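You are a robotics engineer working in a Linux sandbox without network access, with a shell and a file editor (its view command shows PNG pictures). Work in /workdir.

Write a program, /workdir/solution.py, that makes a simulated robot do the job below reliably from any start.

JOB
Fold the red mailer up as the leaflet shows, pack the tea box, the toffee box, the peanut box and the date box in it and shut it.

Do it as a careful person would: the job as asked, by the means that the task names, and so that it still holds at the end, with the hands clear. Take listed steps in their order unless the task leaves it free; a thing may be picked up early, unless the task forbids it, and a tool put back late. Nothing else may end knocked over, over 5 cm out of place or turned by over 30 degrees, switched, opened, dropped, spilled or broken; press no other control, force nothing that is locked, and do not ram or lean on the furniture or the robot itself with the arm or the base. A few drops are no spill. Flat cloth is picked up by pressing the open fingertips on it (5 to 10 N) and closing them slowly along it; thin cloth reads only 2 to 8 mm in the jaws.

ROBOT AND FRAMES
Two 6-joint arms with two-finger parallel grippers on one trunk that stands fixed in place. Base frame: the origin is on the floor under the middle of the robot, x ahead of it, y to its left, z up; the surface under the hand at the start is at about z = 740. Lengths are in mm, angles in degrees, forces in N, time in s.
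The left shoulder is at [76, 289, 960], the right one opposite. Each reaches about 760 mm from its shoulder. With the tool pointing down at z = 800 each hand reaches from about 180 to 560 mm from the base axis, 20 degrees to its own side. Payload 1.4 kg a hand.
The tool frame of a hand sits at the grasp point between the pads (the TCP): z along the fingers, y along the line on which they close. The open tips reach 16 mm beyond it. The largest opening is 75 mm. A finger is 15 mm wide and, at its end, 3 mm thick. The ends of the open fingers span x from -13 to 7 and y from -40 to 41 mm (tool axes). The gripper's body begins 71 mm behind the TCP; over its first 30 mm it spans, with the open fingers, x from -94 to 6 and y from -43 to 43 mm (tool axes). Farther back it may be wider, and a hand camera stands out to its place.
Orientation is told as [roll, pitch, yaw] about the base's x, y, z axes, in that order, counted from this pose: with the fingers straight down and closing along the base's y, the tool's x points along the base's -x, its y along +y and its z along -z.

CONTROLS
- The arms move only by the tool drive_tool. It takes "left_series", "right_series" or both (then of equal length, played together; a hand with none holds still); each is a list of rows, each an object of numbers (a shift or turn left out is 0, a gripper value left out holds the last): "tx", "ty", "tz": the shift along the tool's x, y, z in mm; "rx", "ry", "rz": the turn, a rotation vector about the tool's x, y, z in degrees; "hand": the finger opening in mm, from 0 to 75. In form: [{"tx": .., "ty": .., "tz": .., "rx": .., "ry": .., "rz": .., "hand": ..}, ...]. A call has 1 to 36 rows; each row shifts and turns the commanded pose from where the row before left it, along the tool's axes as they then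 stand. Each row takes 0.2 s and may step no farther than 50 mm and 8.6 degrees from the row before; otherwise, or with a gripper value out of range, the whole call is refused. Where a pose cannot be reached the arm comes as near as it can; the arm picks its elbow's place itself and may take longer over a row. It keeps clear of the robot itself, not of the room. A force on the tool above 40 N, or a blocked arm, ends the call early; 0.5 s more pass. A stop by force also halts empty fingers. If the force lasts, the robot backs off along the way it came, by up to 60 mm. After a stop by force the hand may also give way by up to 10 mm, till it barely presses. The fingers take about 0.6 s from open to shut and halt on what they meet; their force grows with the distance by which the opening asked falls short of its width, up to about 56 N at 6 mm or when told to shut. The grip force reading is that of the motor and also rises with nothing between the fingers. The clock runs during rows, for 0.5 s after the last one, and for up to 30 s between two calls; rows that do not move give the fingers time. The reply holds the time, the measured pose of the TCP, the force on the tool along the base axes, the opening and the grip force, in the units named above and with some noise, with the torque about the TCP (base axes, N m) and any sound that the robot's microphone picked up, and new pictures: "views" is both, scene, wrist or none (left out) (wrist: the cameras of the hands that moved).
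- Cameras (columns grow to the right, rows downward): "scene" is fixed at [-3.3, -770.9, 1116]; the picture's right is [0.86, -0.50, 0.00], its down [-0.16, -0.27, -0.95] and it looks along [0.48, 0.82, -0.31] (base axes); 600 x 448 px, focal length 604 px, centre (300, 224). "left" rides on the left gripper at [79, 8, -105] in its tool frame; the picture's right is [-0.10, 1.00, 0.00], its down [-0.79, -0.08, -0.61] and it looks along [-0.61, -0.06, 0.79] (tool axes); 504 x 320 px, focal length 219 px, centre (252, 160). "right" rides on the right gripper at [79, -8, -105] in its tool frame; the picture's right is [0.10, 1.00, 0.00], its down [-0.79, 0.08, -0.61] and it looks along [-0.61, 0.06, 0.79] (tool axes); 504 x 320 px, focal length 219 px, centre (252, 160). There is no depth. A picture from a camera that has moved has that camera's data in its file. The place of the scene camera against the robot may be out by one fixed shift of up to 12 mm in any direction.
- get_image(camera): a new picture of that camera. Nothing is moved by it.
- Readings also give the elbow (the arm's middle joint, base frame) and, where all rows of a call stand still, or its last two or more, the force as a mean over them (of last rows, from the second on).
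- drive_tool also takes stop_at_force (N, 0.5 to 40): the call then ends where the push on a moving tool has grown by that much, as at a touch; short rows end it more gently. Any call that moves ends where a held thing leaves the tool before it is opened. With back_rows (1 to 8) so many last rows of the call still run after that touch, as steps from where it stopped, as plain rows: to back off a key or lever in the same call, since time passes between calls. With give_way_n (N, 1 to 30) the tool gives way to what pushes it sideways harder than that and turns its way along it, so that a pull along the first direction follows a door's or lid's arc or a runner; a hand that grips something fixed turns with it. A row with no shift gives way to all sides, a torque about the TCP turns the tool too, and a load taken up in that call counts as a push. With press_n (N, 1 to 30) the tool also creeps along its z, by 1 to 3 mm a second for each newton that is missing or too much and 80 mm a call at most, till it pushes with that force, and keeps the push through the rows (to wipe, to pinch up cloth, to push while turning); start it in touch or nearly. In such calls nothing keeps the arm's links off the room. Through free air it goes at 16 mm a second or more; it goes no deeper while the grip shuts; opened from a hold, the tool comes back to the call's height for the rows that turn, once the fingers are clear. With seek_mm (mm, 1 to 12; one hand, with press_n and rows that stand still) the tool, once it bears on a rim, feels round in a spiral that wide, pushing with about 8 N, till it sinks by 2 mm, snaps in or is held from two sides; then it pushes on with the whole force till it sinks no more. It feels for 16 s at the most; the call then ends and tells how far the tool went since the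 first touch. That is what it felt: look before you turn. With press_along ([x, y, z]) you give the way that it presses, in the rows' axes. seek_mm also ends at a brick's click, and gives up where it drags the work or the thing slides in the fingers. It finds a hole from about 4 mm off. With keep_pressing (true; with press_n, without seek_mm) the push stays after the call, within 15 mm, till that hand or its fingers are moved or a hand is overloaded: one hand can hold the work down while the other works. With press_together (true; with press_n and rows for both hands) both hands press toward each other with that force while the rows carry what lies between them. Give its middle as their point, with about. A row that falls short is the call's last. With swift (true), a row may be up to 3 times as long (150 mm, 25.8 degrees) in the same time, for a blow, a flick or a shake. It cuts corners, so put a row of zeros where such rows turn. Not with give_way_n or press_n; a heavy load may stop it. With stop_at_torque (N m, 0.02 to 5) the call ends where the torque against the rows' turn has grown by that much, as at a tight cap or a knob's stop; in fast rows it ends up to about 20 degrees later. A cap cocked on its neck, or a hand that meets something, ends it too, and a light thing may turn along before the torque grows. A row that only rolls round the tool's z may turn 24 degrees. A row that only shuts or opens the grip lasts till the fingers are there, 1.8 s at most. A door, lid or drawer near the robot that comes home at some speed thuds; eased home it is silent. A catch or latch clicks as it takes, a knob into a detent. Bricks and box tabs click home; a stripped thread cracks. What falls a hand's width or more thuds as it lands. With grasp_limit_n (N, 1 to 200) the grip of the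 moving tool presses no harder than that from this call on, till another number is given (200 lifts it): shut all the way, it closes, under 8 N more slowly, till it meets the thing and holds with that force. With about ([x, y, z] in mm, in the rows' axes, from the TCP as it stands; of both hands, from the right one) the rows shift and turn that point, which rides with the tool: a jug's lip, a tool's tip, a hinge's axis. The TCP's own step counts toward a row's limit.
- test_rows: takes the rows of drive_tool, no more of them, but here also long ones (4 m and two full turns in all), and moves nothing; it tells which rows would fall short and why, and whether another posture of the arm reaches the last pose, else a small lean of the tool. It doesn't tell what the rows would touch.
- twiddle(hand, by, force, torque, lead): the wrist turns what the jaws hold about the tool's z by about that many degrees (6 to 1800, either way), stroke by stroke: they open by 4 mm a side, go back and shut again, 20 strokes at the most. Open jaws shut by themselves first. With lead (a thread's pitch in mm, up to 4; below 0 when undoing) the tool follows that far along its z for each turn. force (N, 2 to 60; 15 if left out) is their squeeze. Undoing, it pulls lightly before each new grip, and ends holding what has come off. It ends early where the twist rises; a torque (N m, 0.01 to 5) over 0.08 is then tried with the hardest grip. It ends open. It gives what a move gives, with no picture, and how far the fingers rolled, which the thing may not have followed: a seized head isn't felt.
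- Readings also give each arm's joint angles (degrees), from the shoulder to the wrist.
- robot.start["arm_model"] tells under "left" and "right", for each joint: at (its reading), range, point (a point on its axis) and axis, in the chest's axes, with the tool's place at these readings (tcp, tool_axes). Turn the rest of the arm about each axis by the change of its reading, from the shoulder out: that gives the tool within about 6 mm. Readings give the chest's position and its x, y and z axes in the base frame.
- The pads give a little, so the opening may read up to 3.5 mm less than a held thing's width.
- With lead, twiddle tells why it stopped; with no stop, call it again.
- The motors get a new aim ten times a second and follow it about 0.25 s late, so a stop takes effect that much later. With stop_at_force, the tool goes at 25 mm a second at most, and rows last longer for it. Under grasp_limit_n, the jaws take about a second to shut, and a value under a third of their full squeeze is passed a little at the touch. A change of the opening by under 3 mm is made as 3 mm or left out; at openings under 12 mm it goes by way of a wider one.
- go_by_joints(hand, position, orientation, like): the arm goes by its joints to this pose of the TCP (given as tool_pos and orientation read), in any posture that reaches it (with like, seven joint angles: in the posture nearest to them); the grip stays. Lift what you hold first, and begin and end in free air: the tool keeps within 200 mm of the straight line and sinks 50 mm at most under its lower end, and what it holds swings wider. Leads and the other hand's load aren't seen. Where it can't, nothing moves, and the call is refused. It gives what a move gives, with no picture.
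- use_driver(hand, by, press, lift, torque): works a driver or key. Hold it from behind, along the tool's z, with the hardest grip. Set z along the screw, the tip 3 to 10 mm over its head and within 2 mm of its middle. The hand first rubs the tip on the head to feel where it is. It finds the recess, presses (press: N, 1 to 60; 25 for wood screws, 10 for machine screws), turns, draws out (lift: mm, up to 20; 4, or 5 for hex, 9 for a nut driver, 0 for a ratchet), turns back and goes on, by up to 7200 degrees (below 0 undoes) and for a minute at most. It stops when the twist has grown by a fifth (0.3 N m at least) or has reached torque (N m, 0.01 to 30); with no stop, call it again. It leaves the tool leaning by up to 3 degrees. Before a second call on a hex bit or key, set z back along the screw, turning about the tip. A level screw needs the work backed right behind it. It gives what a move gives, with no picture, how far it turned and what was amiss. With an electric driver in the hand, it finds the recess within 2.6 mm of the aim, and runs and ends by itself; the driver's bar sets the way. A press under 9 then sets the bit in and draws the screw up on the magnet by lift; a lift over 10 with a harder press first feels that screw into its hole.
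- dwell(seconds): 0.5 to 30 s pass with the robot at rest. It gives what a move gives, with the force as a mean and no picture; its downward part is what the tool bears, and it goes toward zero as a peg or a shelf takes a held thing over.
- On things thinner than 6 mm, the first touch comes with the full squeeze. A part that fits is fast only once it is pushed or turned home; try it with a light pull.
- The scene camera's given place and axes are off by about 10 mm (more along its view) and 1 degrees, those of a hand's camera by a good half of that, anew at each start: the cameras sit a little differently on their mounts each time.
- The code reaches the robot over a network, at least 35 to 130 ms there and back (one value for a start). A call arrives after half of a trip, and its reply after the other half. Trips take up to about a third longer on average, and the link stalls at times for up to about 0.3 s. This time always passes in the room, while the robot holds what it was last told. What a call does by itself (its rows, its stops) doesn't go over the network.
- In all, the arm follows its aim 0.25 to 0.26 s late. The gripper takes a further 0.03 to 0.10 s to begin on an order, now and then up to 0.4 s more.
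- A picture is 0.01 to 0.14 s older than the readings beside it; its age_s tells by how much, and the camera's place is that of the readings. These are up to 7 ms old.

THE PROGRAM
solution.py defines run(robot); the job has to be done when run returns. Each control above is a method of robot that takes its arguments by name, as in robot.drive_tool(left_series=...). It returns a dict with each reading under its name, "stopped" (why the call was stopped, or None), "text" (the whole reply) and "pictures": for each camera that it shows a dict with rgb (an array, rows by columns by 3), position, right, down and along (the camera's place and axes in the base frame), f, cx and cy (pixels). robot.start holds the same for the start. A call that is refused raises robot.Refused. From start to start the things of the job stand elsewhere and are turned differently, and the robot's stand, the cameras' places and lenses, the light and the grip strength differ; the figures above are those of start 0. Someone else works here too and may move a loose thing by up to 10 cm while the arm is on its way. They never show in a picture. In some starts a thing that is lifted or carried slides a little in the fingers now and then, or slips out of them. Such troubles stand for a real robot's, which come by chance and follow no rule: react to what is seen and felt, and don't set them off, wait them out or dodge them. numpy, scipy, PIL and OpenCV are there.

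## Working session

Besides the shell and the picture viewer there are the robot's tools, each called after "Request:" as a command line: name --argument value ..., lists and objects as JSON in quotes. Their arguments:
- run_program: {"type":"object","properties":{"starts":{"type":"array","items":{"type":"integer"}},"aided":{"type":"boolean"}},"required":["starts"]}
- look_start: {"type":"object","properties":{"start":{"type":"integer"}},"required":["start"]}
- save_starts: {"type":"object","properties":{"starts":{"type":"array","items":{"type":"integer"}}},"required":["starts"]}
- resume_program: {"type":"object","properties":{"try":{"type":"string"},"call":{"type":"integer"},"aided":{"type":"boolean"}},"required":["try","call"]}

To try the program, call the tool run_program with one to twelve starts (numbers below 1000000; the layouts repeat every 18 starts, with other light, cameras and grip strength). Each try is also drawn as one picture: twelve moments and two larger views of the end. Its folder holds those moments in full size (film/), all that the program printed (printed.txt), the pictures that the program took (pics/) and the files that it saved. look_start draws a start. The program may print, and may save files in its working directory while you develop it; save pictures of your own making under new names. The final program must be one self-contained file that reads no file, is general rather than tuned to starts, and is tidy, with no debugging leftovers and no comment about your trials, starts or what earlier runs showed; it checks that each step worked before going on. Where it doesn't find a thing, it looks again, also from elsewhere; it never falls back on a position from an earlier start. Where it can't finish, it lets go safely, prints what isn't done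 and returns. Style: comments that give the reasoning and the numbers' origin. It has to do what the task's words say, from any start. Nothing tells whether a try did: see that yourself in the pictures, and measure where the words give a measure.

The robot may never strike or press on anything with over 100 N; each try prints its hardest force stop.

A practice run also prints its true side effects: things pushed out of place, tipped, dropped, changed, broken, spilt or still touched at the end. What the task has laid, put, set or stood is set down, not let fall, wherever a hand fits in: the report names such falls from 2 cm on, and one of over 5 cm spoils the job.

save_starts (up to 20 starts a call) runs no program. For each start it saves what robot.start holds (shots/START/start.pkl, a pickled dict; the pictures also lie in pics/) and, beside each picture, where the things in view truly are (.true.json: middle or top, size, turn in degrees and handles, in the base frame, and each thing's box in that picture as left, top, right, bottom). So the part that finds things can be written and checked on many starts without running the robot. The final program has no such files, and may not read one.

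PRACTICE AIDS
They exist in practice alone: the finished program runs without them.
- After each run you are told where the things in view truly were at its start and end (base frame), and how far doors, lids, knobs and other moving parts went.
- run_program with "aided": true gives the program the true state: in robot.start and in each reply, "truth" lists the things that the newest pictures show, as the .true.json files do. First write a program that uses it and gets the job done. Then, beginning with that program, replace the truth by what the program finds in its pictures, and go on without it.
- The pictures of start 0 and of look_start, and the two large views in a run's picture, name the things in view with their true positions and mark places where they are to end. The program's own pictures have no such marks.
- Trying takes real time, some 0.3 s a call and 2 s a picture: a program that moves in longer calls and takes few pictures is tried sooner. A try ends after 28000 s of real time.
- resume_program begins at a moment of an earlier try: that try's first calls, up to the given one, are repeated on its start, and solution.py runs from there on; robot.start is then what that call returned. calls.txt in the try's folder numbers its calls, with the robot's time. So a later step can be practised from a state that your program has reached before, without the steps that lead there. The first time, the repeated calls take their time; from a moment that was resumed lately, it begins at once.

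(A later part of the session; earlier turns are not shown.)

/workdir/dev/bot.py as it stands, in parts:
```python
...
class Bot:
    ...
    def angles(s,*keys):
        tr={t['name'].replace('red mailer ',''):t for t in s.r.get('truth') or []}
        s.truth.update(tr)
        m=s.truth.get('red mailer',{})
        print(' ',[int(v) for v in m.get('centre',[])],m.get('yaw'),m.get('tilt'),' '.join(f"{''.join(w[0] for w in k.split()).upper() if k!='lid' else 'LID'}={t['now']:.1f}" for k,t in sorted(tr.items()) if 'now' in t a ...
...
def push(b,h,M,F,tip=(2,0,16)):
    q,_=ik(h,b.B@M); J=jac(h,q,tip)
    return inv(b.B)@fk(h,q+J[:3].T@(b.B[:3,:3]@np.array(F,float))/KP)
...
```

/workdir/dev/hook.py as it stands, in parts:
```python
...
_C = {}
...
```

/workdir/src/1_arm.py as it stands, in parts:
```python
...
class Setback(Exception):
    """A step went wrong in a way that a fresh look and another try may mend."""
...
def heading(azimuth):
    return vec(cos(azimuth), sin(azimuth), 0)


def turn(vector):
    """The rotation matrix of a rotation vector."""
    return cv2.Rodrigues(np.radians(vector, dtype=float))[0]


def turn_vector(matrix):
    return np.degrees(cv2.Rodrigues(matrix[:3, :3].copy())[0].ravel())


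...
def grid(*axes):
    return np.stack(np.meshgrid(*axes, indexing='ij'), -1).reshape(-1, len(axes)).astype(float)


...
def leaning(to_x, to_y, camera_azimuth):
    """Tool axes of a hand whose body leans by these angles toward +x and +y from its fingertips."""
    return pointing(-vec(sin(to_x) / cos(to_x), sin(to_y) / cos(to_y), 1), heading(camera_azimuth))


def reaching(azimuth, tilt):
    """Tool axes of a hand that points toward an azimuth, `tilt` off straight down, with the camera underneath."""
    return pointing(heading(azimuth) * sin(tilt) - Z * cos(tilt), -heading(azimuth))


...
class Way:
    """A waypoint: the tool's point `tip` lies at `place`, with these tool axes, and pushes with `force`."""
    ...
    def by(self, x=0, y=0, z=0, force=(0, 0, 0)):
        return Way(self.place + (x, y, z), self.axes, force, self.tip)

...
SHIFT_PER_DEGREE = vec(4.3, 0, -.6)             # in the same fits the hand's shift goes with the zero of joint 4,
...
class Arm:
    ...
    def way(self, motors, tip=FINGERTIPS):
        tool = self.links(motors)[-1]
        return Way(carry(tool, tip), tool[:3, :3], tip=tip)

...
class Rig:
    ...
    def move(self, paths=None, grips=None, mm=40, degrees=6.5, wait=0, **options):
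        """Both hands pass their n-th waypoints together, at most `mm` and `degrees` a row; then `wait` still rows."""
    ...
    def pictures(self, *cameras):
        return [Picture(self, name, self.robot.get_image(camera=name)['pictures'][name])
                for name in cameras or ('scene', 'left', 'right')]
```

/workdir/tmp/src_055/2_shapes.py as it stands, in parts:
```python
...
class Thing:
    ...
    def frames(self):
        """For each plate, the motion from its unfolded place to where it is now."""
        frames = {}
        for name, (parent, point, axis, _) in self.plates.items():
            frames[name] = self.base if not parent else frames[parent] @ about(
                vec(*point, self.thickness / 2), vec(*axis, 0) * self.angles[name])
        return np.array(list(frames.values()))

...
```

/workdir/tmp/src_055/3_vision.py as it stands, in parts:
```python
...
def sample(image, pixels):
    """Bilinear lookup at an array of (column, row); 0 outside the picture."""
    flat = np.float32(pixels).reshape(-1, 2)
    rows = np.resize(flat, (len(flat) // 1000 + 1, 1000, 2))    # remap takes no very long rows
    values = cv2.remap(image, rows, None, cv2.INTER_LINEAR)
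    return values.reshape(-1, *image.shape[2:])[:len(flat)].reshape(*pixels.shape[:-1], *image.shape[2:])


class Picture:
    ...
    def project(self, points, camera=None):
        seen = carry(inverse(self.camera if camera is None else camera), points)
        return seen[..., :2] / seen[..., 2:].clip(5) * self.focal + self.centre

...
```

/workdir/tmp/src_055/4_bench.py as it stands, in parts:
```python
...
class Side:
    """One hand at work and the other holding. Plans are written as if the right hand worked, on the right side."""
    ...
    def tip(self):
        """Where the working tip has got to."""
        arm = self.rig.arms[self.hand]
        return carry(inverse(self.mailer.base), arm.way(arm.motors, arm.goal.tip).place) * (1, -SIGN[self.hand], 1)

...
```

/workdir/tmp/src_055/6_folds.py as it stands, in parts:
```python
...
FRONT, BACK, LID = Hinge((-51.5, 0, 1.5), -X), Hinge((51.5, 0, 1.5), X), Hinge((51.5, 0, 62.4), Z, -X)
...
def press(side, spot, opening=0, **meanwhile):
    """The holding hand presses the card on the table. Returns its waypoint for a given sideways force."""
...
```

```bash
cd /workdir; for s in 20 24 26 27 30 34; do echo "#$s $(grep survey runs/061_start$s/out.txt | tail -1)"; grep -E '^T |EXC' runs/061_start$s/out.txt | sed 's/ tilt43//; s/ down2.5//; s/ lift1.7//; s/^T //; s/roll//; s/\[20 //; s/ y-[0-9]*//; s/mm14 //' | paste -sd'|' ; done; ./s 061 | grep -v '^$' | sed 's/\[\.[0-9]* T [^]]*\][^]]*\]//g' | cut -c1-400
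```

```text
#20  survey (411,-7,-0) gauge(-2,1,-0) misfit 0.66
l 11 F7 z-2.0 d2.8/4.5: r139 z46 12,10,8]|l 11 F5 z-1.8 d2.9/3.6: r141 z46 12,9,8]|l 4 F5 z-2.1 d1.7/3.7: r140 z46 12,9,8]|l 4 F7 z-2.3 d1.9/5.5: r139 z44 12,10,8]|l 11 F3.5 z-0.6 d3.7/3.5: r125 z47 1,-1,0]|l 11 F5 mm7 z-1.8 d3.5/4.1: r141 z47 12,9,8]|l 11 F7 z-1.7 d3.1/5.7: r139 z45 11,10,9]|r 11 F7 z0.0 d2.1/4.5: r140 z48 12,10,10]|r 11 F5 z-0.9 d4.0/4.5: r140 z48 12,10,8]|r 4 F5 z-1.2 d1.7/4.9: r140 z45 12,9,8]|r 4 F7 z-1.2 d2.5/5.9: r138 z46 12,10,9]|r 11 F3.5 z-0.2 d2.9/3.9: r141 z48 12,9,8]|r 11 F5 mm7 z-0.6 d4.1/5.3: r139 z48 12,10,8]|r 11 F7 z-0.5 d4.1/6.2: r138 z48 12,10,9]
#24  survey (405,2,-4) gauge(-1,5,-0) misfit 0.68
l 11 F7 z9.1 d2.2/3.7: r140 z55 14,12,11]|l 11 F5 z9.7 d2.3/2.7: r114 z51 1,-1,0] SLIP|l 4 F5 z-1.4 d2.2/4.2: r140 z45 12,9,8]|l 4 F7 z-2.5 d3.5/5.6: r138 z44 11,10,9]|l 11 F3.5 z8.2 d3.1/2.8: r120 z48 0,-1,0] SLIP|l 11 F5 mm7 z9.9 d3.1/3.8: r112 z48 1,-1,0] SLIP|l 11 F7 z9.5 d3.2/5.5: r138 z53 13,11,9]|r 11 F7 z-1.8 d2.2/6.2: r137 z42 10,9,7]|r 11 F5 z-1.7 d2.1/6.3: r139 z44 12,9,6]|r 4 F5 z-1.2 d0.9/5.5: r139 z44 12,9,7]|r 4 F7 z-1.5 d1.9/7.8: r96 z35 0,-1,0] SLIP|r 11 F3.5 z-1.8 d1.1/1.2: r118 z39 0,-1,1] SLIP|r 11 F5 mm7 z-2.1 d0.2/7.9: r138 z43 12,8,6]|r 11 F7 z-1.5 d3.0/9.7: r136 z43 11,9,7]
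#26  survey (406,5,-3) gauge(0,-0,-0) misfit 0.68
l 11 F7 z-1.5 d3.2/4.8: r99 z42 1,-1,0] SLIP|l 11 F5 z-0.9 d4.5/4.7: r140 z47 12,9,8]|l 4 F5 z-1.7 d1.7/5.2: r139 z44 12,9,8]|l 4 F7 z-1.0 d4.6/6.4: r96 z38 -0,1,0] SLIP|l 11 F3.5 z-1.4 d1.9/3.6: r140 z47 13,9,7]|l 11 F5 mm7 z-0.5 d4.8/6.5: r138 z47 12,9,8]|l 11 F7 z-0.7 d3.8/7.5: r94 z38 1,-1,0] SLIP|r 11 F7 z-0.9 d1.4/6.6: r94 z41 1,-1,1] SLIP|r 11 F5 z-0.9 d3.4/6.1: r139 z47 12,9,7]|r 4 F5 z-1.7 d2.0/6.0: r139 z45 12,9,8]|r 4 F7 z-1.1 d2.0/7.4: r98 z38 1,-1,0] SLIP|r 11 F3.5 z-1.4 d3.3/5.0: r119 z44 1,-1,0] SLIP|r 11 F5 mm7 z-0.7 d3.5/7.2: r138 z47 12,9,7]|r 11 F7 z-1.4 d2.2/8.4: r136 z45 11,9,7]
#27  survey (398,-2,-2) gauge(-3,-2,-1) misfit 0.64
l 11 F7 z-1.9 d2.1/4.3: r141 z49 12,10,9]|l 11 F5 z-1.7 d0.1/3.1: r142 z48 13,10,8]|l 4 F5 z-1.7 d3.2/3.7: r141 z47 12,10,9]|l 4 F7 z-2.0 d3.2/4.9: r140 z47 12,10,8]|l 11 F3.5 z-1.4 d2.7/2.0: r142 z48 13,9,8]|l 11 F5 mm7 z-1.9 d3.2/3.6: r141 z47 12,10,8]|l 11 F7 z-2.3 d3.3/5.4: r140 z47 12,11,8]|r 11 F7 z-1.3 d0.3/5.3: r139 z44 11,10,8]|r 11 F5 z-1.6 d-0.7/4.5: r140 z44 12,9,7]|r 4 F5 z-1.9 d-1.3/1.4: r140 z42 11,8,8]|r 4 F7 z-1.3 d0.3/6.2: r138 z43 11,9,8]|r 11 F3.5 z-1.5 d-0.2/-0.9: r141 z44 12,8,7]|r 11 F5 mm7 z-0.7 d2.3/5.6: r139 z47 12,9,8]|r 11 F7 z-1.4 d-0.8/6.5: r138 z43 11,9,8]
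#30  survey (410,-21,5) gauge(-0,-4,-0) misfit 0.65
l 11 F7 z-1.0 d3.2/5.5: r98 z43 -0,1,0] SLIP|l 11 F5 z-1.5 d3.5/5.6: r139 z45 12,9,8]|l 4 F5 z-1.1 d-0.5/4.9: r140 z44 12,9,7]|l 4 F7 z-1.2 d3.9/6.9: r138 z45 12,10,8]|l 11 F3.5 z-1.2 d2.2/3.8: r122 z44 1,-1,0] SLIP|l 11 F5 mm7 z-1.3 d-0.3/5.7: r140 z44 12,9,6]|l 11 F7 z-0.5 d2.7/7.4: r137 z44 11,10,7]|r 11 F7 z4.9 d1.9/3.8: r141 z53 12,11,10]|r 11 F5 z4.7 d3.0/3.9: r142 z53 13,10,9]|r 4 F5 z2.1 d4.2/5.0: r140 z51 13,10,9]|r 4 F7 z1.8 d4.2/6.6: r139 z50 12,11,9]|r 11 F3.5 z4.2 d4.3/4.5: r141 z53 13,9,8]|r 11 F5 mm7 z4.3 d3.9/4.8: r141 z52 13,10,7]|r 11 F7 z5.4 d4.4/6.0: r140 z53 12,10,9]
#34  survey (405,-3,3) gauge(0,3,-0) misfit 0.64
l 11 F7 z-0.2 d3.6/5.3: r140 z47 12,10,8]|l 11 F5 z-0.2 d2.2/4.1: r141 z47 12,9,9]|l 4 F5 z-0.4 d-1.5/4.0: r141 z46 12,9,8]|l 4 F7 z-1.0 d0.7/5.2: r139 z46 11,10,8]|l 11 F3.5 z0.1 d1.2/1.5: r142 z48 12,9,8]|l 11 F5 mm7 z0.2 d1.9/4.1: r140 z48 12,10,8]|l 11 F7 z-0.2 d-0.7/5.4: r140 z48 12,10,8]|r 11 F7 z5.5 d4.7/7.2: r139 z53 13,11,9]|r 11 F5 z5.4 d2.7/6.2: r141 z51 13,10,7]|r 4 F5 z0.1 d-1.9/4.2: r140 z45 11,8,7]|r 4 F7 z-0.1 d2.9/6.5: r139 z46 11,10,8]|r 11 F3.5 z5.8 d5.0/5.0: r127 z50 1,-1,0]|r 11 F5 mm7 z6.6 d5.9/6.9: r140 z54 14,10,8]|r 11 F7 z6.5 d5.9/8.6: r138 z54 13,11,8]
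#20 | m0.58 | |. | m0.66 |       .       . end #186 t289 cpu16
#24 | m1.53 | |.. | m0.68 |       .       . end #194 t330 cpu16
#26 | m1.08 | |..... | m0.68 |       .       . end #232 t387 cpu20
#27 | m0.50 | |. | m0.64 |       .       . end #186 t297 cpu15
#30 | m0.51 | |. | m0.65 |       .       . end #187 t298 cpu15
#34 | m0.52 | |..... | m0.64 |       .       . end #232 t389 cpu21
```

```bash
cd /workdir && ./ed <<'E'
@@ 6
    low, high = turn(11 * heading(70.4))
...
    side.move([at(angle, np.interp(angle, (25, 70), (5, 0)), 14)
==>
    low, high = turn(4 * heading(70.4)) @ reaching(70.4, 43), reaching(90, 45)      # the idle finger clears the card
    edge = Way((196, -105, -1), low, tip=(7, -36 * np.sign(low[:, 1] @ inward), 16))
    short, spot = edge.by(*(-14 * inward)), Way((8, 20, 3), leaning(-17, 8, 90))

    def at(angle, edgewise=0, under=0, folding=1.7):
        late = np.interp(angle, (25, 70), (0, 1))
        place = BACK.at(angle, 144 - 19 * late * bool(under), -105) - (1 + under * (1 - late)) * Z
        axes = low @ turn(turn_vector(low.T @ high) * np.clip((angle - 10) / 85, 0, 1))
        return Way(place, axes, BACK.turn(angle) @ (edgewise * push + folding * min(1, angle / 10) * Z), edge.tip)

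    holding = press(side, spot, work=[edge.by(-80, -80, 130), edge.by(0, -20, 60), short.by(z=30)], grip=72)
    for edgewise in (5, 6, 4.3):                                # at 3.5 N the edge slides off, at 7 N the pad climbs over it
        side.move([short.by(z=25), short.by(z=8), short.by(z=-2), short.by(z=-2, force=-3 * Z)], holding(), mm=8)
        side.move([edge.by(force=inward - 3 * Z), edge.by(force=4 * inward - 3 * Z)], mm=5)
        side.move(edge.by(force=edgewise * push - 2.5 * Z), holding(*(-3 * push[:2])), mm=6)
        side.move([at(angle, edgewise + max(angle - 15, 0) / 25) for angle in (5, 15, 25, 34)], mm=12, wait=8)
        if np.hypot(*(side.tip() - BACK.point)[::2]) > 131:     # a finger that has slipped is 20 mm or more nearer
            break
    else:
        raise Setback("the wing's edge slips off the finger")
    side.move([at(25, 5), at(18, 5), at(14).by(), at(14).by(*(-12 * inward))], holding(), mm=20)
    side.move([short.by(z=3), edge.by(z=3, force=5 * push)], mm=10)
    side.move([at(angle, np.interp(angle, (25, 70), (5, 0)), 14)
E
for x in 26:right 22:left 29:right; do echo "#$x"; sed -n "/roll and lock the ${x#*:}/,/ look/p" runs/055_start${x%:*}/out.txt | grep -E 'fold_side|roll:|look' | sed -E 's/ [lr]\(-[45][0-9],-?[34][0-9],[0-9]+\)F[^ ]*//; s/fold_side:|roll://' | cut -c1-120 | head -18; done
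```

```text
#26:right
  .310 1434 r(-5,-233,8)F(-0,0,-0)o0 M=(417,3,3) tilt=5  
  .311 1435 r(-4,-200,8)F(-0,0,-0)o0  
  .312 1436 r(-5,-200,10)F(-0,1,-0)o0 M=(418,3,3) RI=4 RO=8 RR=4 tilt=0  
  .313 1438 r(-10,-84,80)F(-1,1,0)o0 RO=90 RR=6  
  .314 1441 r(-11,-86,78)F(-1,1,1)o46 RFE=91 RI=7 RR=8  
  .315 1427 r(-11,-80,77)F(-1,3,-0)o46 RFE=93 RR=15  
  .316 1427 r(-8,-83,68)F(-0,5,-3)o46  
  .317 1427 r(-8,-86,67)F(3,5,-11)o46 M=(419,3,3) RR=17  
  .318 1427 r(-6,-91,49)F(-0,4,-5)o46 RFE=95 RI=11  
  .319 1427 r(-9,-96,41)F(-0,3,-6)o40 RI=9 RR=23  
  .320 1427 r(-8,-100,36)F(0,4,-6)o33 RI=4 RR=32  
  .321 1427 r(-6,-104,34)F(3,5,-12)o33 M=(419,4,3) RBE=98 RR=38  
  .322 1427 r(-4,-105,36)F(2,4,-7)o33  
  .323 1453 r(-3,-97,32)F(-0,2,-2)o0 RBE=96 RI=9 RR=35  
  .324 1456 r(-6,-100,28)F(-2,2,-6)o0 RR=40  
  .325 1456 r(-6,-103,29)F(-2,3,-6)o0 RR=45  
  .326 1456 r(-6,-106,30)F(-2,3,-7)o0 RR=50  
  .327 1456 r(-6,-108,32)F(-2,4,-7)o0 RR=54  
#22:left
  .180 1434 l(-5,235,5)F(0,-1,-1)o0 r(-50,-51,42)F(-0,-0,1)o2 FRO=88 RO=5 tilt=6  
  .181 1435 l(-5,202,6)F(0,-2,-1)o0  
  .182 1436 l(-6,202,7)F(-0,-2,-1)o0 r(-54,-50,29)F(-0,-0,-14)o2 FRO=90 LI=3 LO=6 LR=3 M=(413,-6,2) RO=1 tilt=0  
  .183 1438 l(-9,85,77)F(-2,0,4)o0 LI=5 LO=90 LR=6  
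  .184 1441 l(-9,86,74)F(-3,-0,4)o46 LI=7 LR=10  
  .185 1427 l(-10,82,74)F(-1,-3,0)o46 LFE=96 LR=14  
  .186 1427 l(-9,84,68)F(-0,-4,-3)o46 LFE=100  
  .187 1427 l(-9,86,67)F(3,-5,-11)o46 LBE=96 LFE=106 LR=17  
  .188 1427 l(-9,87,66)F(7,-6,-18)o46 LFE=108 LI=2 LR=20  
  .189 1427 l(-12,102,33)F(-0,-3,-5)o39 LFE=106 LI=9 LR=25  
  .190 1427 l(-13,105,31)F(-0,-4,-4)o35 LFE=108 LI=3 LR=34  
  .191 1427 l(-12,106,30)F(3,-5,-10)o31 LR=39  
  .192 1427 l(-10,107,31)F(2,-4,-6)o32 M=(413,-7,2)  
  .193 1456 l(-13,119,33)F(1,-4,-9)o31 LBE=98 LFE=110 LR=42 M=(414,-7,1)  
  .194 1456 l(-13,121,36)F(1,-5,-10)o31 LR=46  
  .195 1456 l(-13,123,39)F(1,-5,-11)o31 LR=51  
  .196 1456 l(-13,124,42)F(1,-5,-12)o31 LR=55  
  .197 1458 l(-10,110,32)F(3,-4,-7)o32 LR=43  
#29:right
  .245 1434 r(-3,-233,9)F(-0,0,-0)o0 M=(406,4,4) tilt=5  
  .246 1435 r(-3,-200,8)F(0,0,-0)o0 M=(406,3,3)  
  .247 1436 r(-2,-200,10)F(0,1,-0)o0 M=(410,4,4) RI=4 RO=8 RR=4 tilt=0  
  .248 1438 r(-7,-84,83)F(0,1,-2)o0 RFE=90 RO=90 RR=6  
  .249 1441 r(-7,-83,80)F(0,2,-2)o46 RI=7 RR=8  
  .250 1427 r(-8,-79,79)F(1,4,-4)o46 RI=9 RR=15  
  .251 1427 r(-8,-69,71)F(0,3,-4)o46 RR=55  
  .252 1427 r(-7,-70,59)F(-1,1,-3)o46 RR=96  
  .253 1427 r(-5,-70,56)F(2,2,-8)o46 RI=14 RR=99  
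  .254 1427 r(-5,-66,43)F(1,-1,-6)o40 RBE=95 RI=40  
  .255 1427 r(-5,-67,29)F(-1,-2,-1)o34 RBE=93 RI=57  
  .256 1427 r(-6,-65,19)F(-0,-1,-2)o31 RI=61  
  .257 1427 r(-5,-68,24)F(-0,-2,1)o31 RBE=90  
  .258 1453 r(-6,-76,26)F(-0,-2,1)o17 RI=93 RR=76  
  .259 1456 r(-7,-78,25)F(-2,-1,-2)o16 RBE=94 RFE=94 RI=98 RR=73  
  .260 1456 r(-6,-82,24)F(-1,-0,-4)o14 RBE=90 RFE=90 RI=109 RR=71  
  .261 1456 r(-6,-83,24)F(-2,0,-2)o16 RI=101 RR=80 click 
  .262 1457 r(-6,-83,24)F(-2,0,-2)o16  
```

```bash
cd /workdir && cat > dev/shot.py <<'E'
_IM = []
def _shot(side):
    arm = side.rig.arms[side.hand]; tip = arm.way(arm.motors, arm.goal.tip).place; m = side.mailer; row = []; keep = dict(m.angles)
    P = side.rig.pictures('scene', side.hand, side.other); m.angles.update({k: v for k, v in _C['spy'].A.items() if _C['spy'].age[k] > _C['spy'].n - 4})
    for p in P:
        c = p.project(tip); s = .25 * p.focal / 500 if p.name == 'scene' else .7
        px = grid(np.arange(-140, 140), np.arange(-180, 180))[:, ::-1].reshape(280, 360, 2) * s + c; im = np.uint8(sample(p.rgb.clip(0, 255), px))[..., ::-1].copy()
        for q in (p.project(m.place(m.frames(), m.rim_plate, m.rim + 1.5 * Z)) - c) / s + (180, 140): cv2.circle(im, np.int32(q.clip(-999, 999).round()).tolist(), 0, (0, 255, 255))
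        cv2.circle(im, (180, 140), 3, (0, 255, 0)); row.append(im)
    m.angles.update(keep); _IM.append(np.hstack(row)); cv2.imwrite('shots.png', np.vstack(_IM)); side.rig.pictures(side.hand)
E
cat dev/shot.py > dev/x3.py; cat >> dev/x3.py <<'E'
_load0 = _load
def _load(job, s):
    _load0(job, s)
    for a in job.bench.rig.arms.values(): a.error[8:11] -= a.error[3] * SHIFT_PER_DEGREE; a.goal = a.way(a.aim)
_sm = Side.move
def _sm2(self, *a, **kw):
    _sm(self, *a, **kw); f = _sys._getframe(1)
    if kw.get('mm') == 11 or kw.get('grip') == 46:
        _shot(self)
        if len(_IM) == 4: raise _Stop
_sm2.__code__ = _sm2.__code__.replace(co_name='_move'); Side.move = _sm2
E
./mk x=dev/x3.py "resume=055_start26:lock the right"
```

```text
('roll and lock the right wall', 304)
```

Request:
resume_program --try "055_start26" --call 304 --aided true

```text
start 26: the program ran to its end; ended at 627 s after 28 calls; force stops 0; side effects: favour front is still touched; favour right inner is still touched; picture: runs/062_start26/film.png
truly, at the start (base frame, mm): red mailer middle [460.0, 101.0, 741.0], turned 113.0 degrees; tea box middle [343.0, 415.0, 749.0], turned -173.0 degrees; red mailer inside top [456.0, 99.0, 743.0], turned 113.0 degrees; toffee box middle [287.0, 275.0, 749.0], turned -175.0 degrees; peanut box middle [343.0, -175.0, 749.0], turned -19.0 degrees; date box middle [540.0, -212.0, 749.0], turned 86.0 degrees; red mailer left lid wing middle [351.0, -59.0, 741.0], turned to 0.0 degrees (shut 90.0, open 0.0); red mailer left back ear middle [430.0, -34.0, 741.0], turned to 0.0 degrees (shut 90.0, open 0.0); red mailer tuck flap middle [240.0, 7.0, 741.0], turned to -0.0 degrees (shut 90.0, open 0.0); red mailer lid middle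 [311.0, 37.0, 741.0], turned to -0.0 degrees (shut 90.0, open 0.0); red mailer back wall middle [384.0, 69.0, 741.0], turned to -0.0 degrees (shut 90.0, open 0.0); red mailer right inner wall middle [385.0, 276.0, 741.0], turned to -0.0 degrees (shut 90.0, open 0.0); red mailer right back ear middle [342.0, 173.0, 741.0], turned to 0.0 degrees (shut 90.0, open 0.0); red mailer right wall top middle [398.0, 246.0, 741.0], turned to -0.0 degrees (shut 90.0, open 0.0); red mailer left outer wall middle [509.0, -13.0, 741.0], turned to -0.0 degrees (shut 90.0, open 0.0); red mailer left wall top middle [522.0, -44.0, 741.0], turned to -0.0 degrees (shut 90.0, open 0.0)
truly, at the end (base frame, mm): red mailer middle [419.0, 2.0, 741.0], turned -87.0 degrees; peanut box middle [408.0, -346.0, 749.0], turned -90.0 degrees; date box middle [487.0, -347.0, 749.0], turned 90.0 degrees; red mailer right wall top middle [425.0, -87.0, 804.0], turned to 55.8 degrees (shut 90.0, open 0.0); red mailer right inner wall middle [423.0, -58.0, 819.0], turned to 9.1 degrees (shut 90.0, open 0.0); red mailer front wall middle [368.0, -1.0, 772.0], turned to 90.3 degrees (shut 90.0, open 0.0); red mailer right outer wall middle [425.0, -90.0, 772.0], turned to 90.5 degrees (shut 90.0, open 0.0); red mailer right front ear middle [396.0, -88.0, 770.0], turned to 93.2 degrees (shut 90.0, open 0.0); red mailer left inner wall middle [414.0, 89.0, 774.0], turned to 97.8 degrees (shut 90.0, open 0.0); red mailer left wall top middle [414.0, 92.0, 803.0], turned to 81.5 degrees (shut 90.0, open 0.0); red mailer right lid wing middle [478.0, -99.0, 853.0], turned to 1.4 degrees (shut 90.0, open 0.0); red mailer left outer wall middle [414.0, 96.0, 772.0], turned to 89.6 degrees (shut 90.0, open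 0.0); red mailer right back ear middle [454.0, -83.0, 771.0], turned to 96.1 degrees (shut 90.0, open 0.0); red mailer back wall middle [472.0, 5.0, 772.0], turned to 88.7 degrees (shut 90.0, open 0.0); red mailer lid middle [473.0, 5.0, 852.0], turned to 0.8 degrees (shut 90.0, open 0.0); red mailer left lid wing middle [466.0, 109.0, 852.0], turned to 1.4 degrees (shut 90.0, open 0.0)
truly, parts that move: red mailer left lid wing turns from 90 (shut) to 0 (open) degrees: 0 at the start, -0.1 to 4 on the way, 1.4 at the end; red mailer left back ear turns from 90 (shut) to 0 (open) degrees: 0 at the start, -26.1 to 172 on the way, 89.4 at the end; red mailer tuck flap turns from 90 (shut) to 0 (open) degrees: -0 at the start, -1.5 to 0.5 on the way, 0.5 at the end; red mailer lid turns from 90 (shut) to 0 (open) degrees: -0 at the start, -1.1 to 14.1 on the way, 0.8 at the end; red mailer back wall turns from 90 (shut) to 0 (open) degrees: -0 at the start, -0 to 147.4 on the way, 88.7 at the end; red mailer right inner wall turns from 90 (shut) to 0 (open) degrees: -0 at the start, -0 to 9.1 on the way, 9.1 at the end; red mailer right back ear turns from 90 (shut) to 0 (open) degrees: 0 at the start, -26.1 to 168.2 on the way, 96.1 at the end; red mailer right wall top turns from 90 (shut) to 0 (open) degrees: -0 at the start, -0 to 55.8 on the way, 55.8 at the end
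```

```bash
cd /workdir && cut -c1-130 runs/062_start26/out.txt | tail -12
```

```text
== roll and lock the right wall #304 t600
  .305 pinch:1223 l(-51,37,38)F(1,-2,-3)o36 r(-5,-236,38)F(0,1,-0)o0 BAC=88 FRO=90 LBE=89 LFE=90 LI=98 LO=90 LR=82 M=(419,0,3) RBE
  .308 shut_on_card:1286 l(-49,36,38)F(0,-1,-2)o3 M=(422,0,3)  
  .309 pinch:1226 l(-51,40,34)F(0,-1,-16)o3  
  .310 fold_side:1449 l(-52,42,47)F(1,-1,-1)o3 r(-4,-234,9)F(0,1,-1)o0 M=(417,2,3) tilt=5  
  .311 fold_side:1450 r(-4,-200,8)F(-0,0,-0)o0  
  .312 fold_side:1451 l(-54,41,34)F(0,-2,-17)o3 r(-4,-200,10)F(0,1,-0)o0 M=(419,2,3) RI=4 RO=8 RR=4 tilt=0  
  .313 fold_side:1453 r(-9,-85,81)F(-1,1,0)o0 RO=90 RR=6  
  .318 fold_side:1456 r(-9,-86,79)F(-1,1,0)o46 RFE=91 RI=7 RR=8  
  .323 roll:1442 r(-10,-81,78)F(-0,4,-2)o46 RFE=93 RR=15  
  .328 roll:1442 r(-9,-73,71)F(1,3,-4)o46 RI=9 RR=54  
== end #332 t626 cpu3
```

View /workdir/runs/062_start26/shots.png

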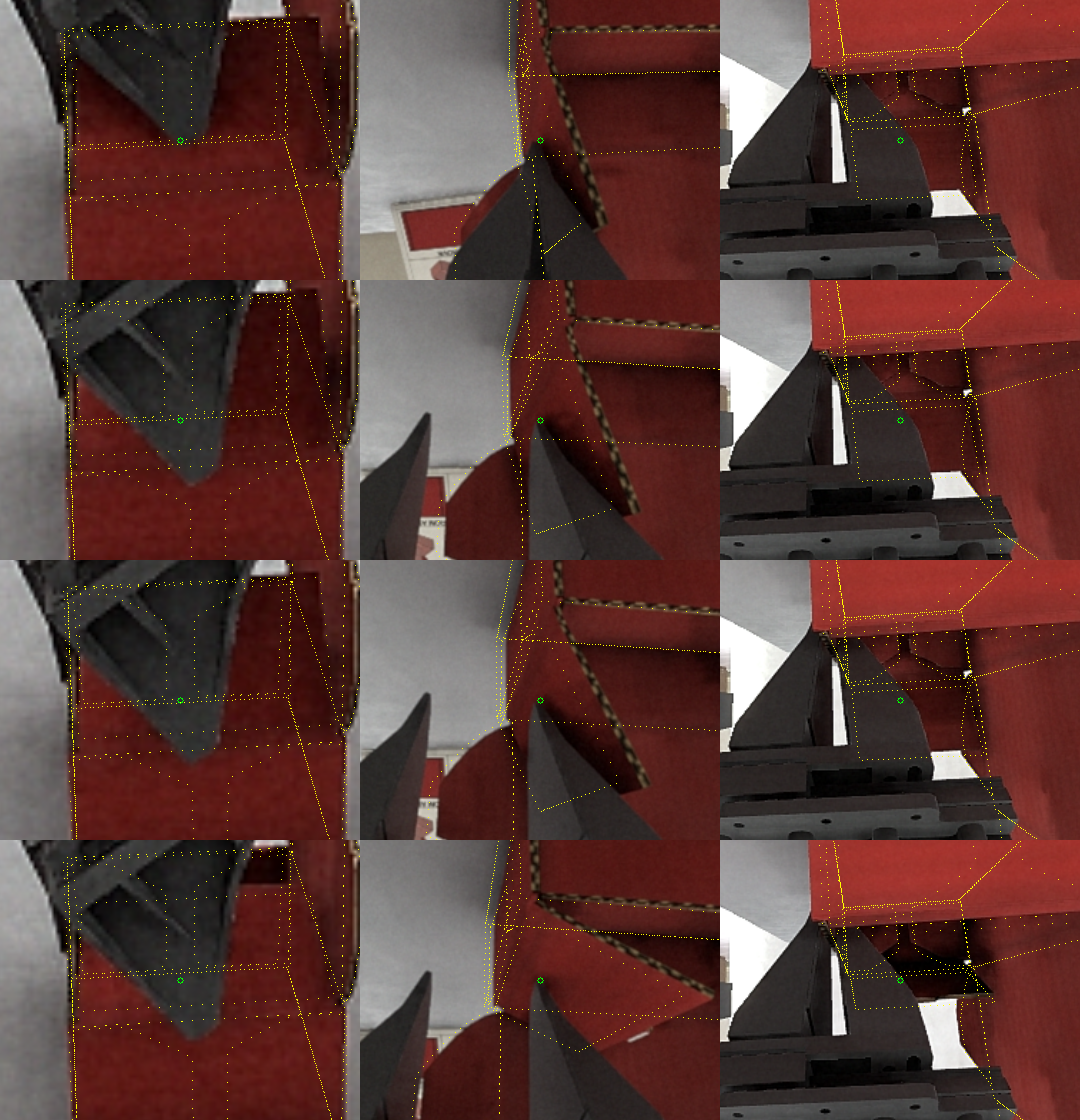

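```bash
cd /workdir && for s in 20 21 22 23 24 25 27 28 29 34; do echo "#$s" $(grep -E 'click' runs/055_start$s/out.txt | sed -E 's/ [lr]\([^ ]*//g' | cut -c1-60 | paste -sd'|'); done; for x in 22 24 29; do echo "#$x"; sed -n "/== shut the lid/,/ look/p" runs/055_start$x/out.txt | sed -E 's/shut_lid://' | cut -c1-110; done
```

```text
#20 .229 fold_side:1456 LI=101 LR=80 click | .261 fold_side:1456 RI=98 RR=82 click
#21 .233 fold_side:1456 LI=97 LR=83 click | .266 fold_side:1456 RI=98 RR=83 click
#22 .288 fold_side:1456 RI=100 RR=81 click | .486 pinch:1211 LI=84 LID=21 LR=95 M=(373,75,-11) TUC=86 c
#23 .219 fold_side:1456 LI=99 LR=82 click | .303 fold_side:1456 RI=100 RR=80 click
#24 .274 fold_side:1456 LI=100 LR=80 click | .306 fold_side:1456 RI=101 RR=80 click
#25 .224 fold_side:1456 LI=100 LR=81 click | .259 fold_side:1456 RI=100 RR=80 click
#27 .268 fold_side:1456 LI=98 LR=82 click | .301 fold_side:1456 RI=98 RR=82 click
#28 .236 fold_side:1456 LI=100 LR=80 click | .270 fold_side:1456 RR=81 click
#29 .227 fold_side:1456 LI=97 LR=83 click | .261 fold_side:1456 RI=101 RR=80 click
#34 .301 fold_side:1456 LI=99 LR=82 click | .336 fold_side:1456 RI=99 RR=82 click
#22
== shut the lid #459 t820
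  .460 1524 l(34,3,202)F(-1,1,2)o60 r(9,-216,205)F(-0,0,0)o75  
  . bare 0.024
  .463 1526 l(30,3,185)F(-1,1,2)o60 LID=-3 TUC=56  
  .464 1530 l(5,7,163)F(-1,1,-0)o60 LID=8 TUC=77  
  .465 1530 l(-0,7,152)F(-1,1,-1)o60 LID=11 TUC=91  
  .466 1530 l(-5,7,134)F(0,1,-0)o56 LID=6 TUC=114  
  .467 1530 l(3,7,125)F(0,1,-1)o50 TUC=127  
  .468 1531 l(38,8,115)F(-1,1,-1)o36 M=(396,3,-2) TUC=138  
  .469 1534 l(27,9,114)F(-1,-0,-2)o36 LID=13 M=(393,4,-2)  
  .470 1534 l(18,9,110)F(-2,0,-2)o36 LID=10 M=(381,3,-1) TUC=142  
  .471 1534 l(10,8,108)F(-2,0,-2)o36 LID=18 M=(379,3,-1)  
  .472 1534 l(4,7,103)F(-1,-0,-3)o36 LID=28  
  .473 1534 l(-0,7,98)F(-1,-1,-4)o36 LID=35  
  .474 1537 l(1,6,96)F(-1,-1,-5)o36 LID=33  
  .475 1537 l(6,6,96)F(-3,-0,-3)o37 LID=27  
  .476 1537 l(10,5,97)F(-3,-1,-4)o50 LID=22 M=(381,3,-2) TUC=121  
  .477 1537 l(15,4,97)F(-2,-3,-9)o55 LID=27 M=(382,2,-1) TUC=106 tilt=2  
  .478 1537 l(21,5,94)F(-2,-3,-11)o55 LID=38 M=(384,1,-1) tilt=11  
  .479 1537 l(23,7,89)F(-5,-1,-13)o56 LID=44 M=(385,1,-1) tilt=16  
  .480 1539 l(14,1,100)F(-3,-1,-3)o54 BAC=89 LID=24 M=(383,1,-1) tilt=0  
  .481 1540 l(-21,129,153)F(-0,-1,1)o56 LID=11 M=(349,115,-2) TUC=87 tilt=2  
  .482 1542 l(5,181,199)F(-1,-1,9)o74 r(8,-176,204)F(-0,0,1)o75 LID=17 M=(361,121,-9) TUC=80 tilt=0  
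 look 485 (366,120,-9) d(1,0,0) s0.82 LID=15/17 TUC=80/80 LW=91/91 LR=51/76 LI=56/103 RW=91/92 2.4s
#24
== shut the lid #496 t911
  .497 1524 l(33,-2,206)F(0,-0,-0)o60 r(10,-216,207)F(-0,0,-1)o75  
  . bare 0.019
  .500 1526 l(27,-2,188)F(0,-0,-0)o60 TUC=56  
  .501 1530 l(6,3,168)F(-0,0,-2)o60 LID=7 TUC=72  
  .502 1530 l(1,3,156)F(-0,-1,-3)o60 LID=9 TUC=88  
  .503 1530 l(-3,3,143)F(1,-0,-4)o57 LID=6 TUC=106  
  .504 1530 l(4,3,132)F(1,0,-3)o52 TUC=122  
  .505 1531 l(38,4,120)F(-0,0,-3)o38 LID=8 M=(404,-3,4) TUC=132  
  .506 1534 l(26,5,118)F(-0,-1,-4)o38 LID=15 M=(399,-2,4)  
  .507 1534 l(18,5,117)F(0,-2,-5)o38 M=(394,-2,5) TUC=137  
  .508 1534 l(12,5,114)F(0,-2,-5)o38 LID=21 M=(392,-2,5) TUC=139  
  .509 1534 l(5,4,109)F(1,-2,-5)o38 LID=29 M=(391,-3,5)  
  .510 1534 l(1,3,103)F(-1,-1,-3)o38 LID=36  
  .511 1537 l(2,3,101)F(-1,-1,-4)o38  
  .512 1537 l(6,2,99)F(-2,-1,-4)o38 LID=33 TUC=141  
  .513 1537 l(8,-1,98)F(-1,-2,-7)o48 LID=24 M=(385,-5,5) TUC=126  
  .514 1537 l(12,-3,98)F(1,-5,-12)o57 M=(384,-6,5) TUC=100 tilt=2  
  .515 1537 l(13,-3,95)F(3,-7,-17)o57 LID=30 TUC=96 tilt=6  
  .516 1537 l(13,-2,90)F(0,-5,-20)o55 LID=34 M=(385,-6,4) TUC=94 tilt=10  
  .517 1539 l(11,-12,103)F(-3,1,-2)o55 LID=20 M=(384,-12,3) tilt=0  
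  .518 1540 l(-15,120,166)F(1,-1,-1)o57 LID=12 M=(345,15,-2) TUC=72  
  .519 1542 l(7,176,204)F(-0,-0,3)o75 r(9,-175,205)F(0,-0,-2)o75  
 look 522 (346,19,-1) d(-0,-0,1) s0.84 LID=13/12 TUC=69/72 LW=94/92 RW=90/91 RR=74/83 2.6s
#29
== shut the lid #431 t728
  .432 1524 l(33,0,205)F(0,0,0)o60 r(11,-217,206)F(-0,0,-1)o75  
  . bare 0.016
  .435 1526 l(27,0,189)F(0,-1,-1)o60 TUC=56  
  .436 1530 l(7,4,168)F(-0,-1,-3)o60 BAC=91 LID=6 TUC=71  
  .437 1530 l(1,5,157)F(-0,-1,-3)o60 LID=9 TUC=86  
  .438 1530 l(1,5,144)F(1,-1,-3)o56 TUC=105  
  .439 1530 l(5,4,134)F(1,-0,-3)o50 TUC=121  
  .440 1531 l(38,4,122)F(-0,-0,-3)o37 M=(400,4,3) TUC=129  
  .441 1534 l(28,5,120)F(-0,-1,-4)o37 LID=18  
  .442 1534 l(18,6,117)F(0,-1,-5)o37 LID=25 M=(398,4,4) TUC=131  
  .443 1534 l(8,5,111)F(0,-1,-4)o37 LID=35  
  .444 1534 l(2,6,106)F(1,-2,-5)o37 LID=43  
  .445 1534 l(-3,5,99)F(0,-1,-4)o37 LID=51  
  .446 1537 l(-4,4,97)F(2,-2,-6)o37 LID=53 M=(397,3,4) TUC=129  
  .447 1537 l(-5,3,92)F(1,-2,-5)o37 LID=58 M=(398,1,4) TUC=124  
  .448 1537 l(-8,1,80)F(-1,-0,-4)o51 LID=69 TUC=104  
  .449 1537 l(-12,5,67)F(-1,0,-4)o56 LID=84 M=(397,1,4) TUC=96  
  .450 1537 l(-16,8,58)F(-1,-0,-7)o56 LID=91 M=(394,3,5) TUC=88  
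  .451 1537 l(-18,10,56)F(-0,-1,-13)o56  
  .452 1539 l(-13,0,76)F(0,-1,-1)o56  
  .453 1540 l(-14,120,166)F(-1,0,1)o56  
  .454 1542 l(8,177,206)F(-0,-0,1)o75 r(11,-177,207)F(0,0,-3)o75  
 look 457 (402,0,4) d(1,1,0) s0.86 LID=90/91 TUC=86/88 LW=91/91 LR=76/87 RW=91/93 1.2s
```

```bash
cd /workdir && sed -n "/== shut the lid/,\$p" runs/055_start25/out.txt | sed -E 's/shut_lid://' | cut -c1-130 | tail -n +14
```

```text
  .475 1534 l(2,4,105)F(-1,-1,-4)o38 LID=36  
  .476 1537 l(3,3,103)F(-0,-2,-5)o38  
SAB lid
Trying to shut the lid: sabotage
  .477 withdraw:818 l(-11,0,98)F(0,-1,-1)o50 LID=30 M=(393,-8,3) TUC=118  
  .478 withdraw:819 l(-42,77,139)F(1,-1,1)o50 LID=9 M=(380,69,2) tilt=20  
  .479 withdraw:818 r(6,-217,205)F(0,0,0)o75  
  .480 withdraw:819 r(11,-260,254)F(0,0,-0)o75  
  .481 withdraw:822 l(7,176,204)F(-0,-0,1)o75 r(7,-176,204)F(0,0,1)o75 LID=15 M=(379,71,3) TUC=82 tilt=0  
  .482 find_commands:345 l(8,178,201)F(-0,-1,1)o75 r(6,-174,199)F(-0,0,2)o75  
  .483 find_commands:345 l(10,177,206)F(-0,-0,1)o75 r(8,-174,205)F(-0,-0,1)o75  
 look 486 (379,74,3) d(1,-1,-1) s0.76 LID=12/15 TUC=84/82 LR=69/81 1.6s
  .487 pinch:1211 l(-28,23,57)F(-0,-2,-8)o36 LI=84 LR=95 M=(400,19,-1) RR=84 TUC=89  
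  . bare 0.233
Trying to shut the lid: the mailer has been moved
  .490 withdraw:818 l(-22,21,62)F(0,-2,-3)o48 M=(404,16,-3) TUC=86  
  .491 withdraw:819 l(-28,99,151)F(0,-1,-2)o48 BAC=89 TUC=82  
  .492 withdraw:818 r(32,-254,205)F(-0,0,1)o75  
  .493 withdraw:819 r(32,-297,255)F(-0,-0,1)o75  
  .494 withdraw:822 l(9,176,206)F(0,0,-2)o75 r(9,-175,204)F(0,-0,-1)o75  
  .495 find_commands:345 l(5,176,201)F(0,-0,-0)o75 r(9,-173,202)F(0,-0,-3)o75  
  .496 find_commands:345 l(9,175,207)F(-0,0,-1)o75 r(11,-173,206)F(-0,-0,-1)o75  
 look 499 (405,20,-3) d(1,0,-1) s0.73 LR=69/95 0.4s
  .500 1524 l(9,214,205)F(-0,0,-0)o75 r(-12,-2,168)F(-0,-0,1)o60  
  . bare 0.018
  .503 1526 r(-14,-2,153)F(0,0,0)o60  
  .504 1530 r(-20,-9,148)F(-0,-1,1)o60 LID=17 TUC=86  
  .505 1530 r(-20,-9,136)F(0,-0,-1)o60 LID=19 TUC=98  
  .506 1530 r(-16,-10,123)F(1,0,-1)o56 M=(405,16,-3) TUC=113  
  .507 1530 r(-8,-10,114)F(1,-0,-1)o50 M=(407,16,-4) TUC=125  
  .508 1531 r(30,-10,112)F(-0,0,-2)o36 BAC=91 LID=22 M=(405,15,-4) TUC=135  
  .509 1534 r(14,-8,109)F(-1,0,-3)o36 LID=30 M=(396,17,-4)  
  .510 1534 r(5,-8,105)F(0,1,-3)o36 LID=38 M=(394,17,-4)  
  .511 1534 r(-1,-8,100)F(-1,0,-3)o37 LID=46  
  .512 1534 r(-5,-8,96)F(-0,1,-3)o37 LID=51 M=(393,18,-4)  
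  .513 1537 r(-4,-6,94)F(-0,1,-4)o37 M=(393,20,-4)  
  .514 1537 r(-5,-3,91)F(-0,1,-4)o37 LID=55 M=(393,22,-4) TUC=133  
  .515 1537 r(-8,-2,81)F(-1,0,-4)o50 LID=66 TUC=109  
  .516 1537 r(-13,-4,68)F(-1,0,-4)o56 LID=81 TUC=98  
  .517 1537 r(-13,-4,66)F(0,1,-9)o56  
  .518 1537 r(-14,-5,63)F(0,1,-15)o56  
  .519 1539 r(-13,2,77)F(-1,-1,0)o56 LID=74 TUC=102  
  .520 1540 r(-15,-119,163)F(-1,-1,1)o56  
  .521 1542 l(8,173,206)F(0,0,-1)o75 r(8,-176,203)F(0,0,1)o75  
 look 524 (394,26,-4) d(1,0,-1) s0.76 LID=74/74 TUC=89/102 LW=91/92 LR=69/95 LI=99/85 RW=91/92 1.2s
Giving up: it didn't work in 3 tries. Not done: shut the lid.
== end #524 t894 cpu28
```

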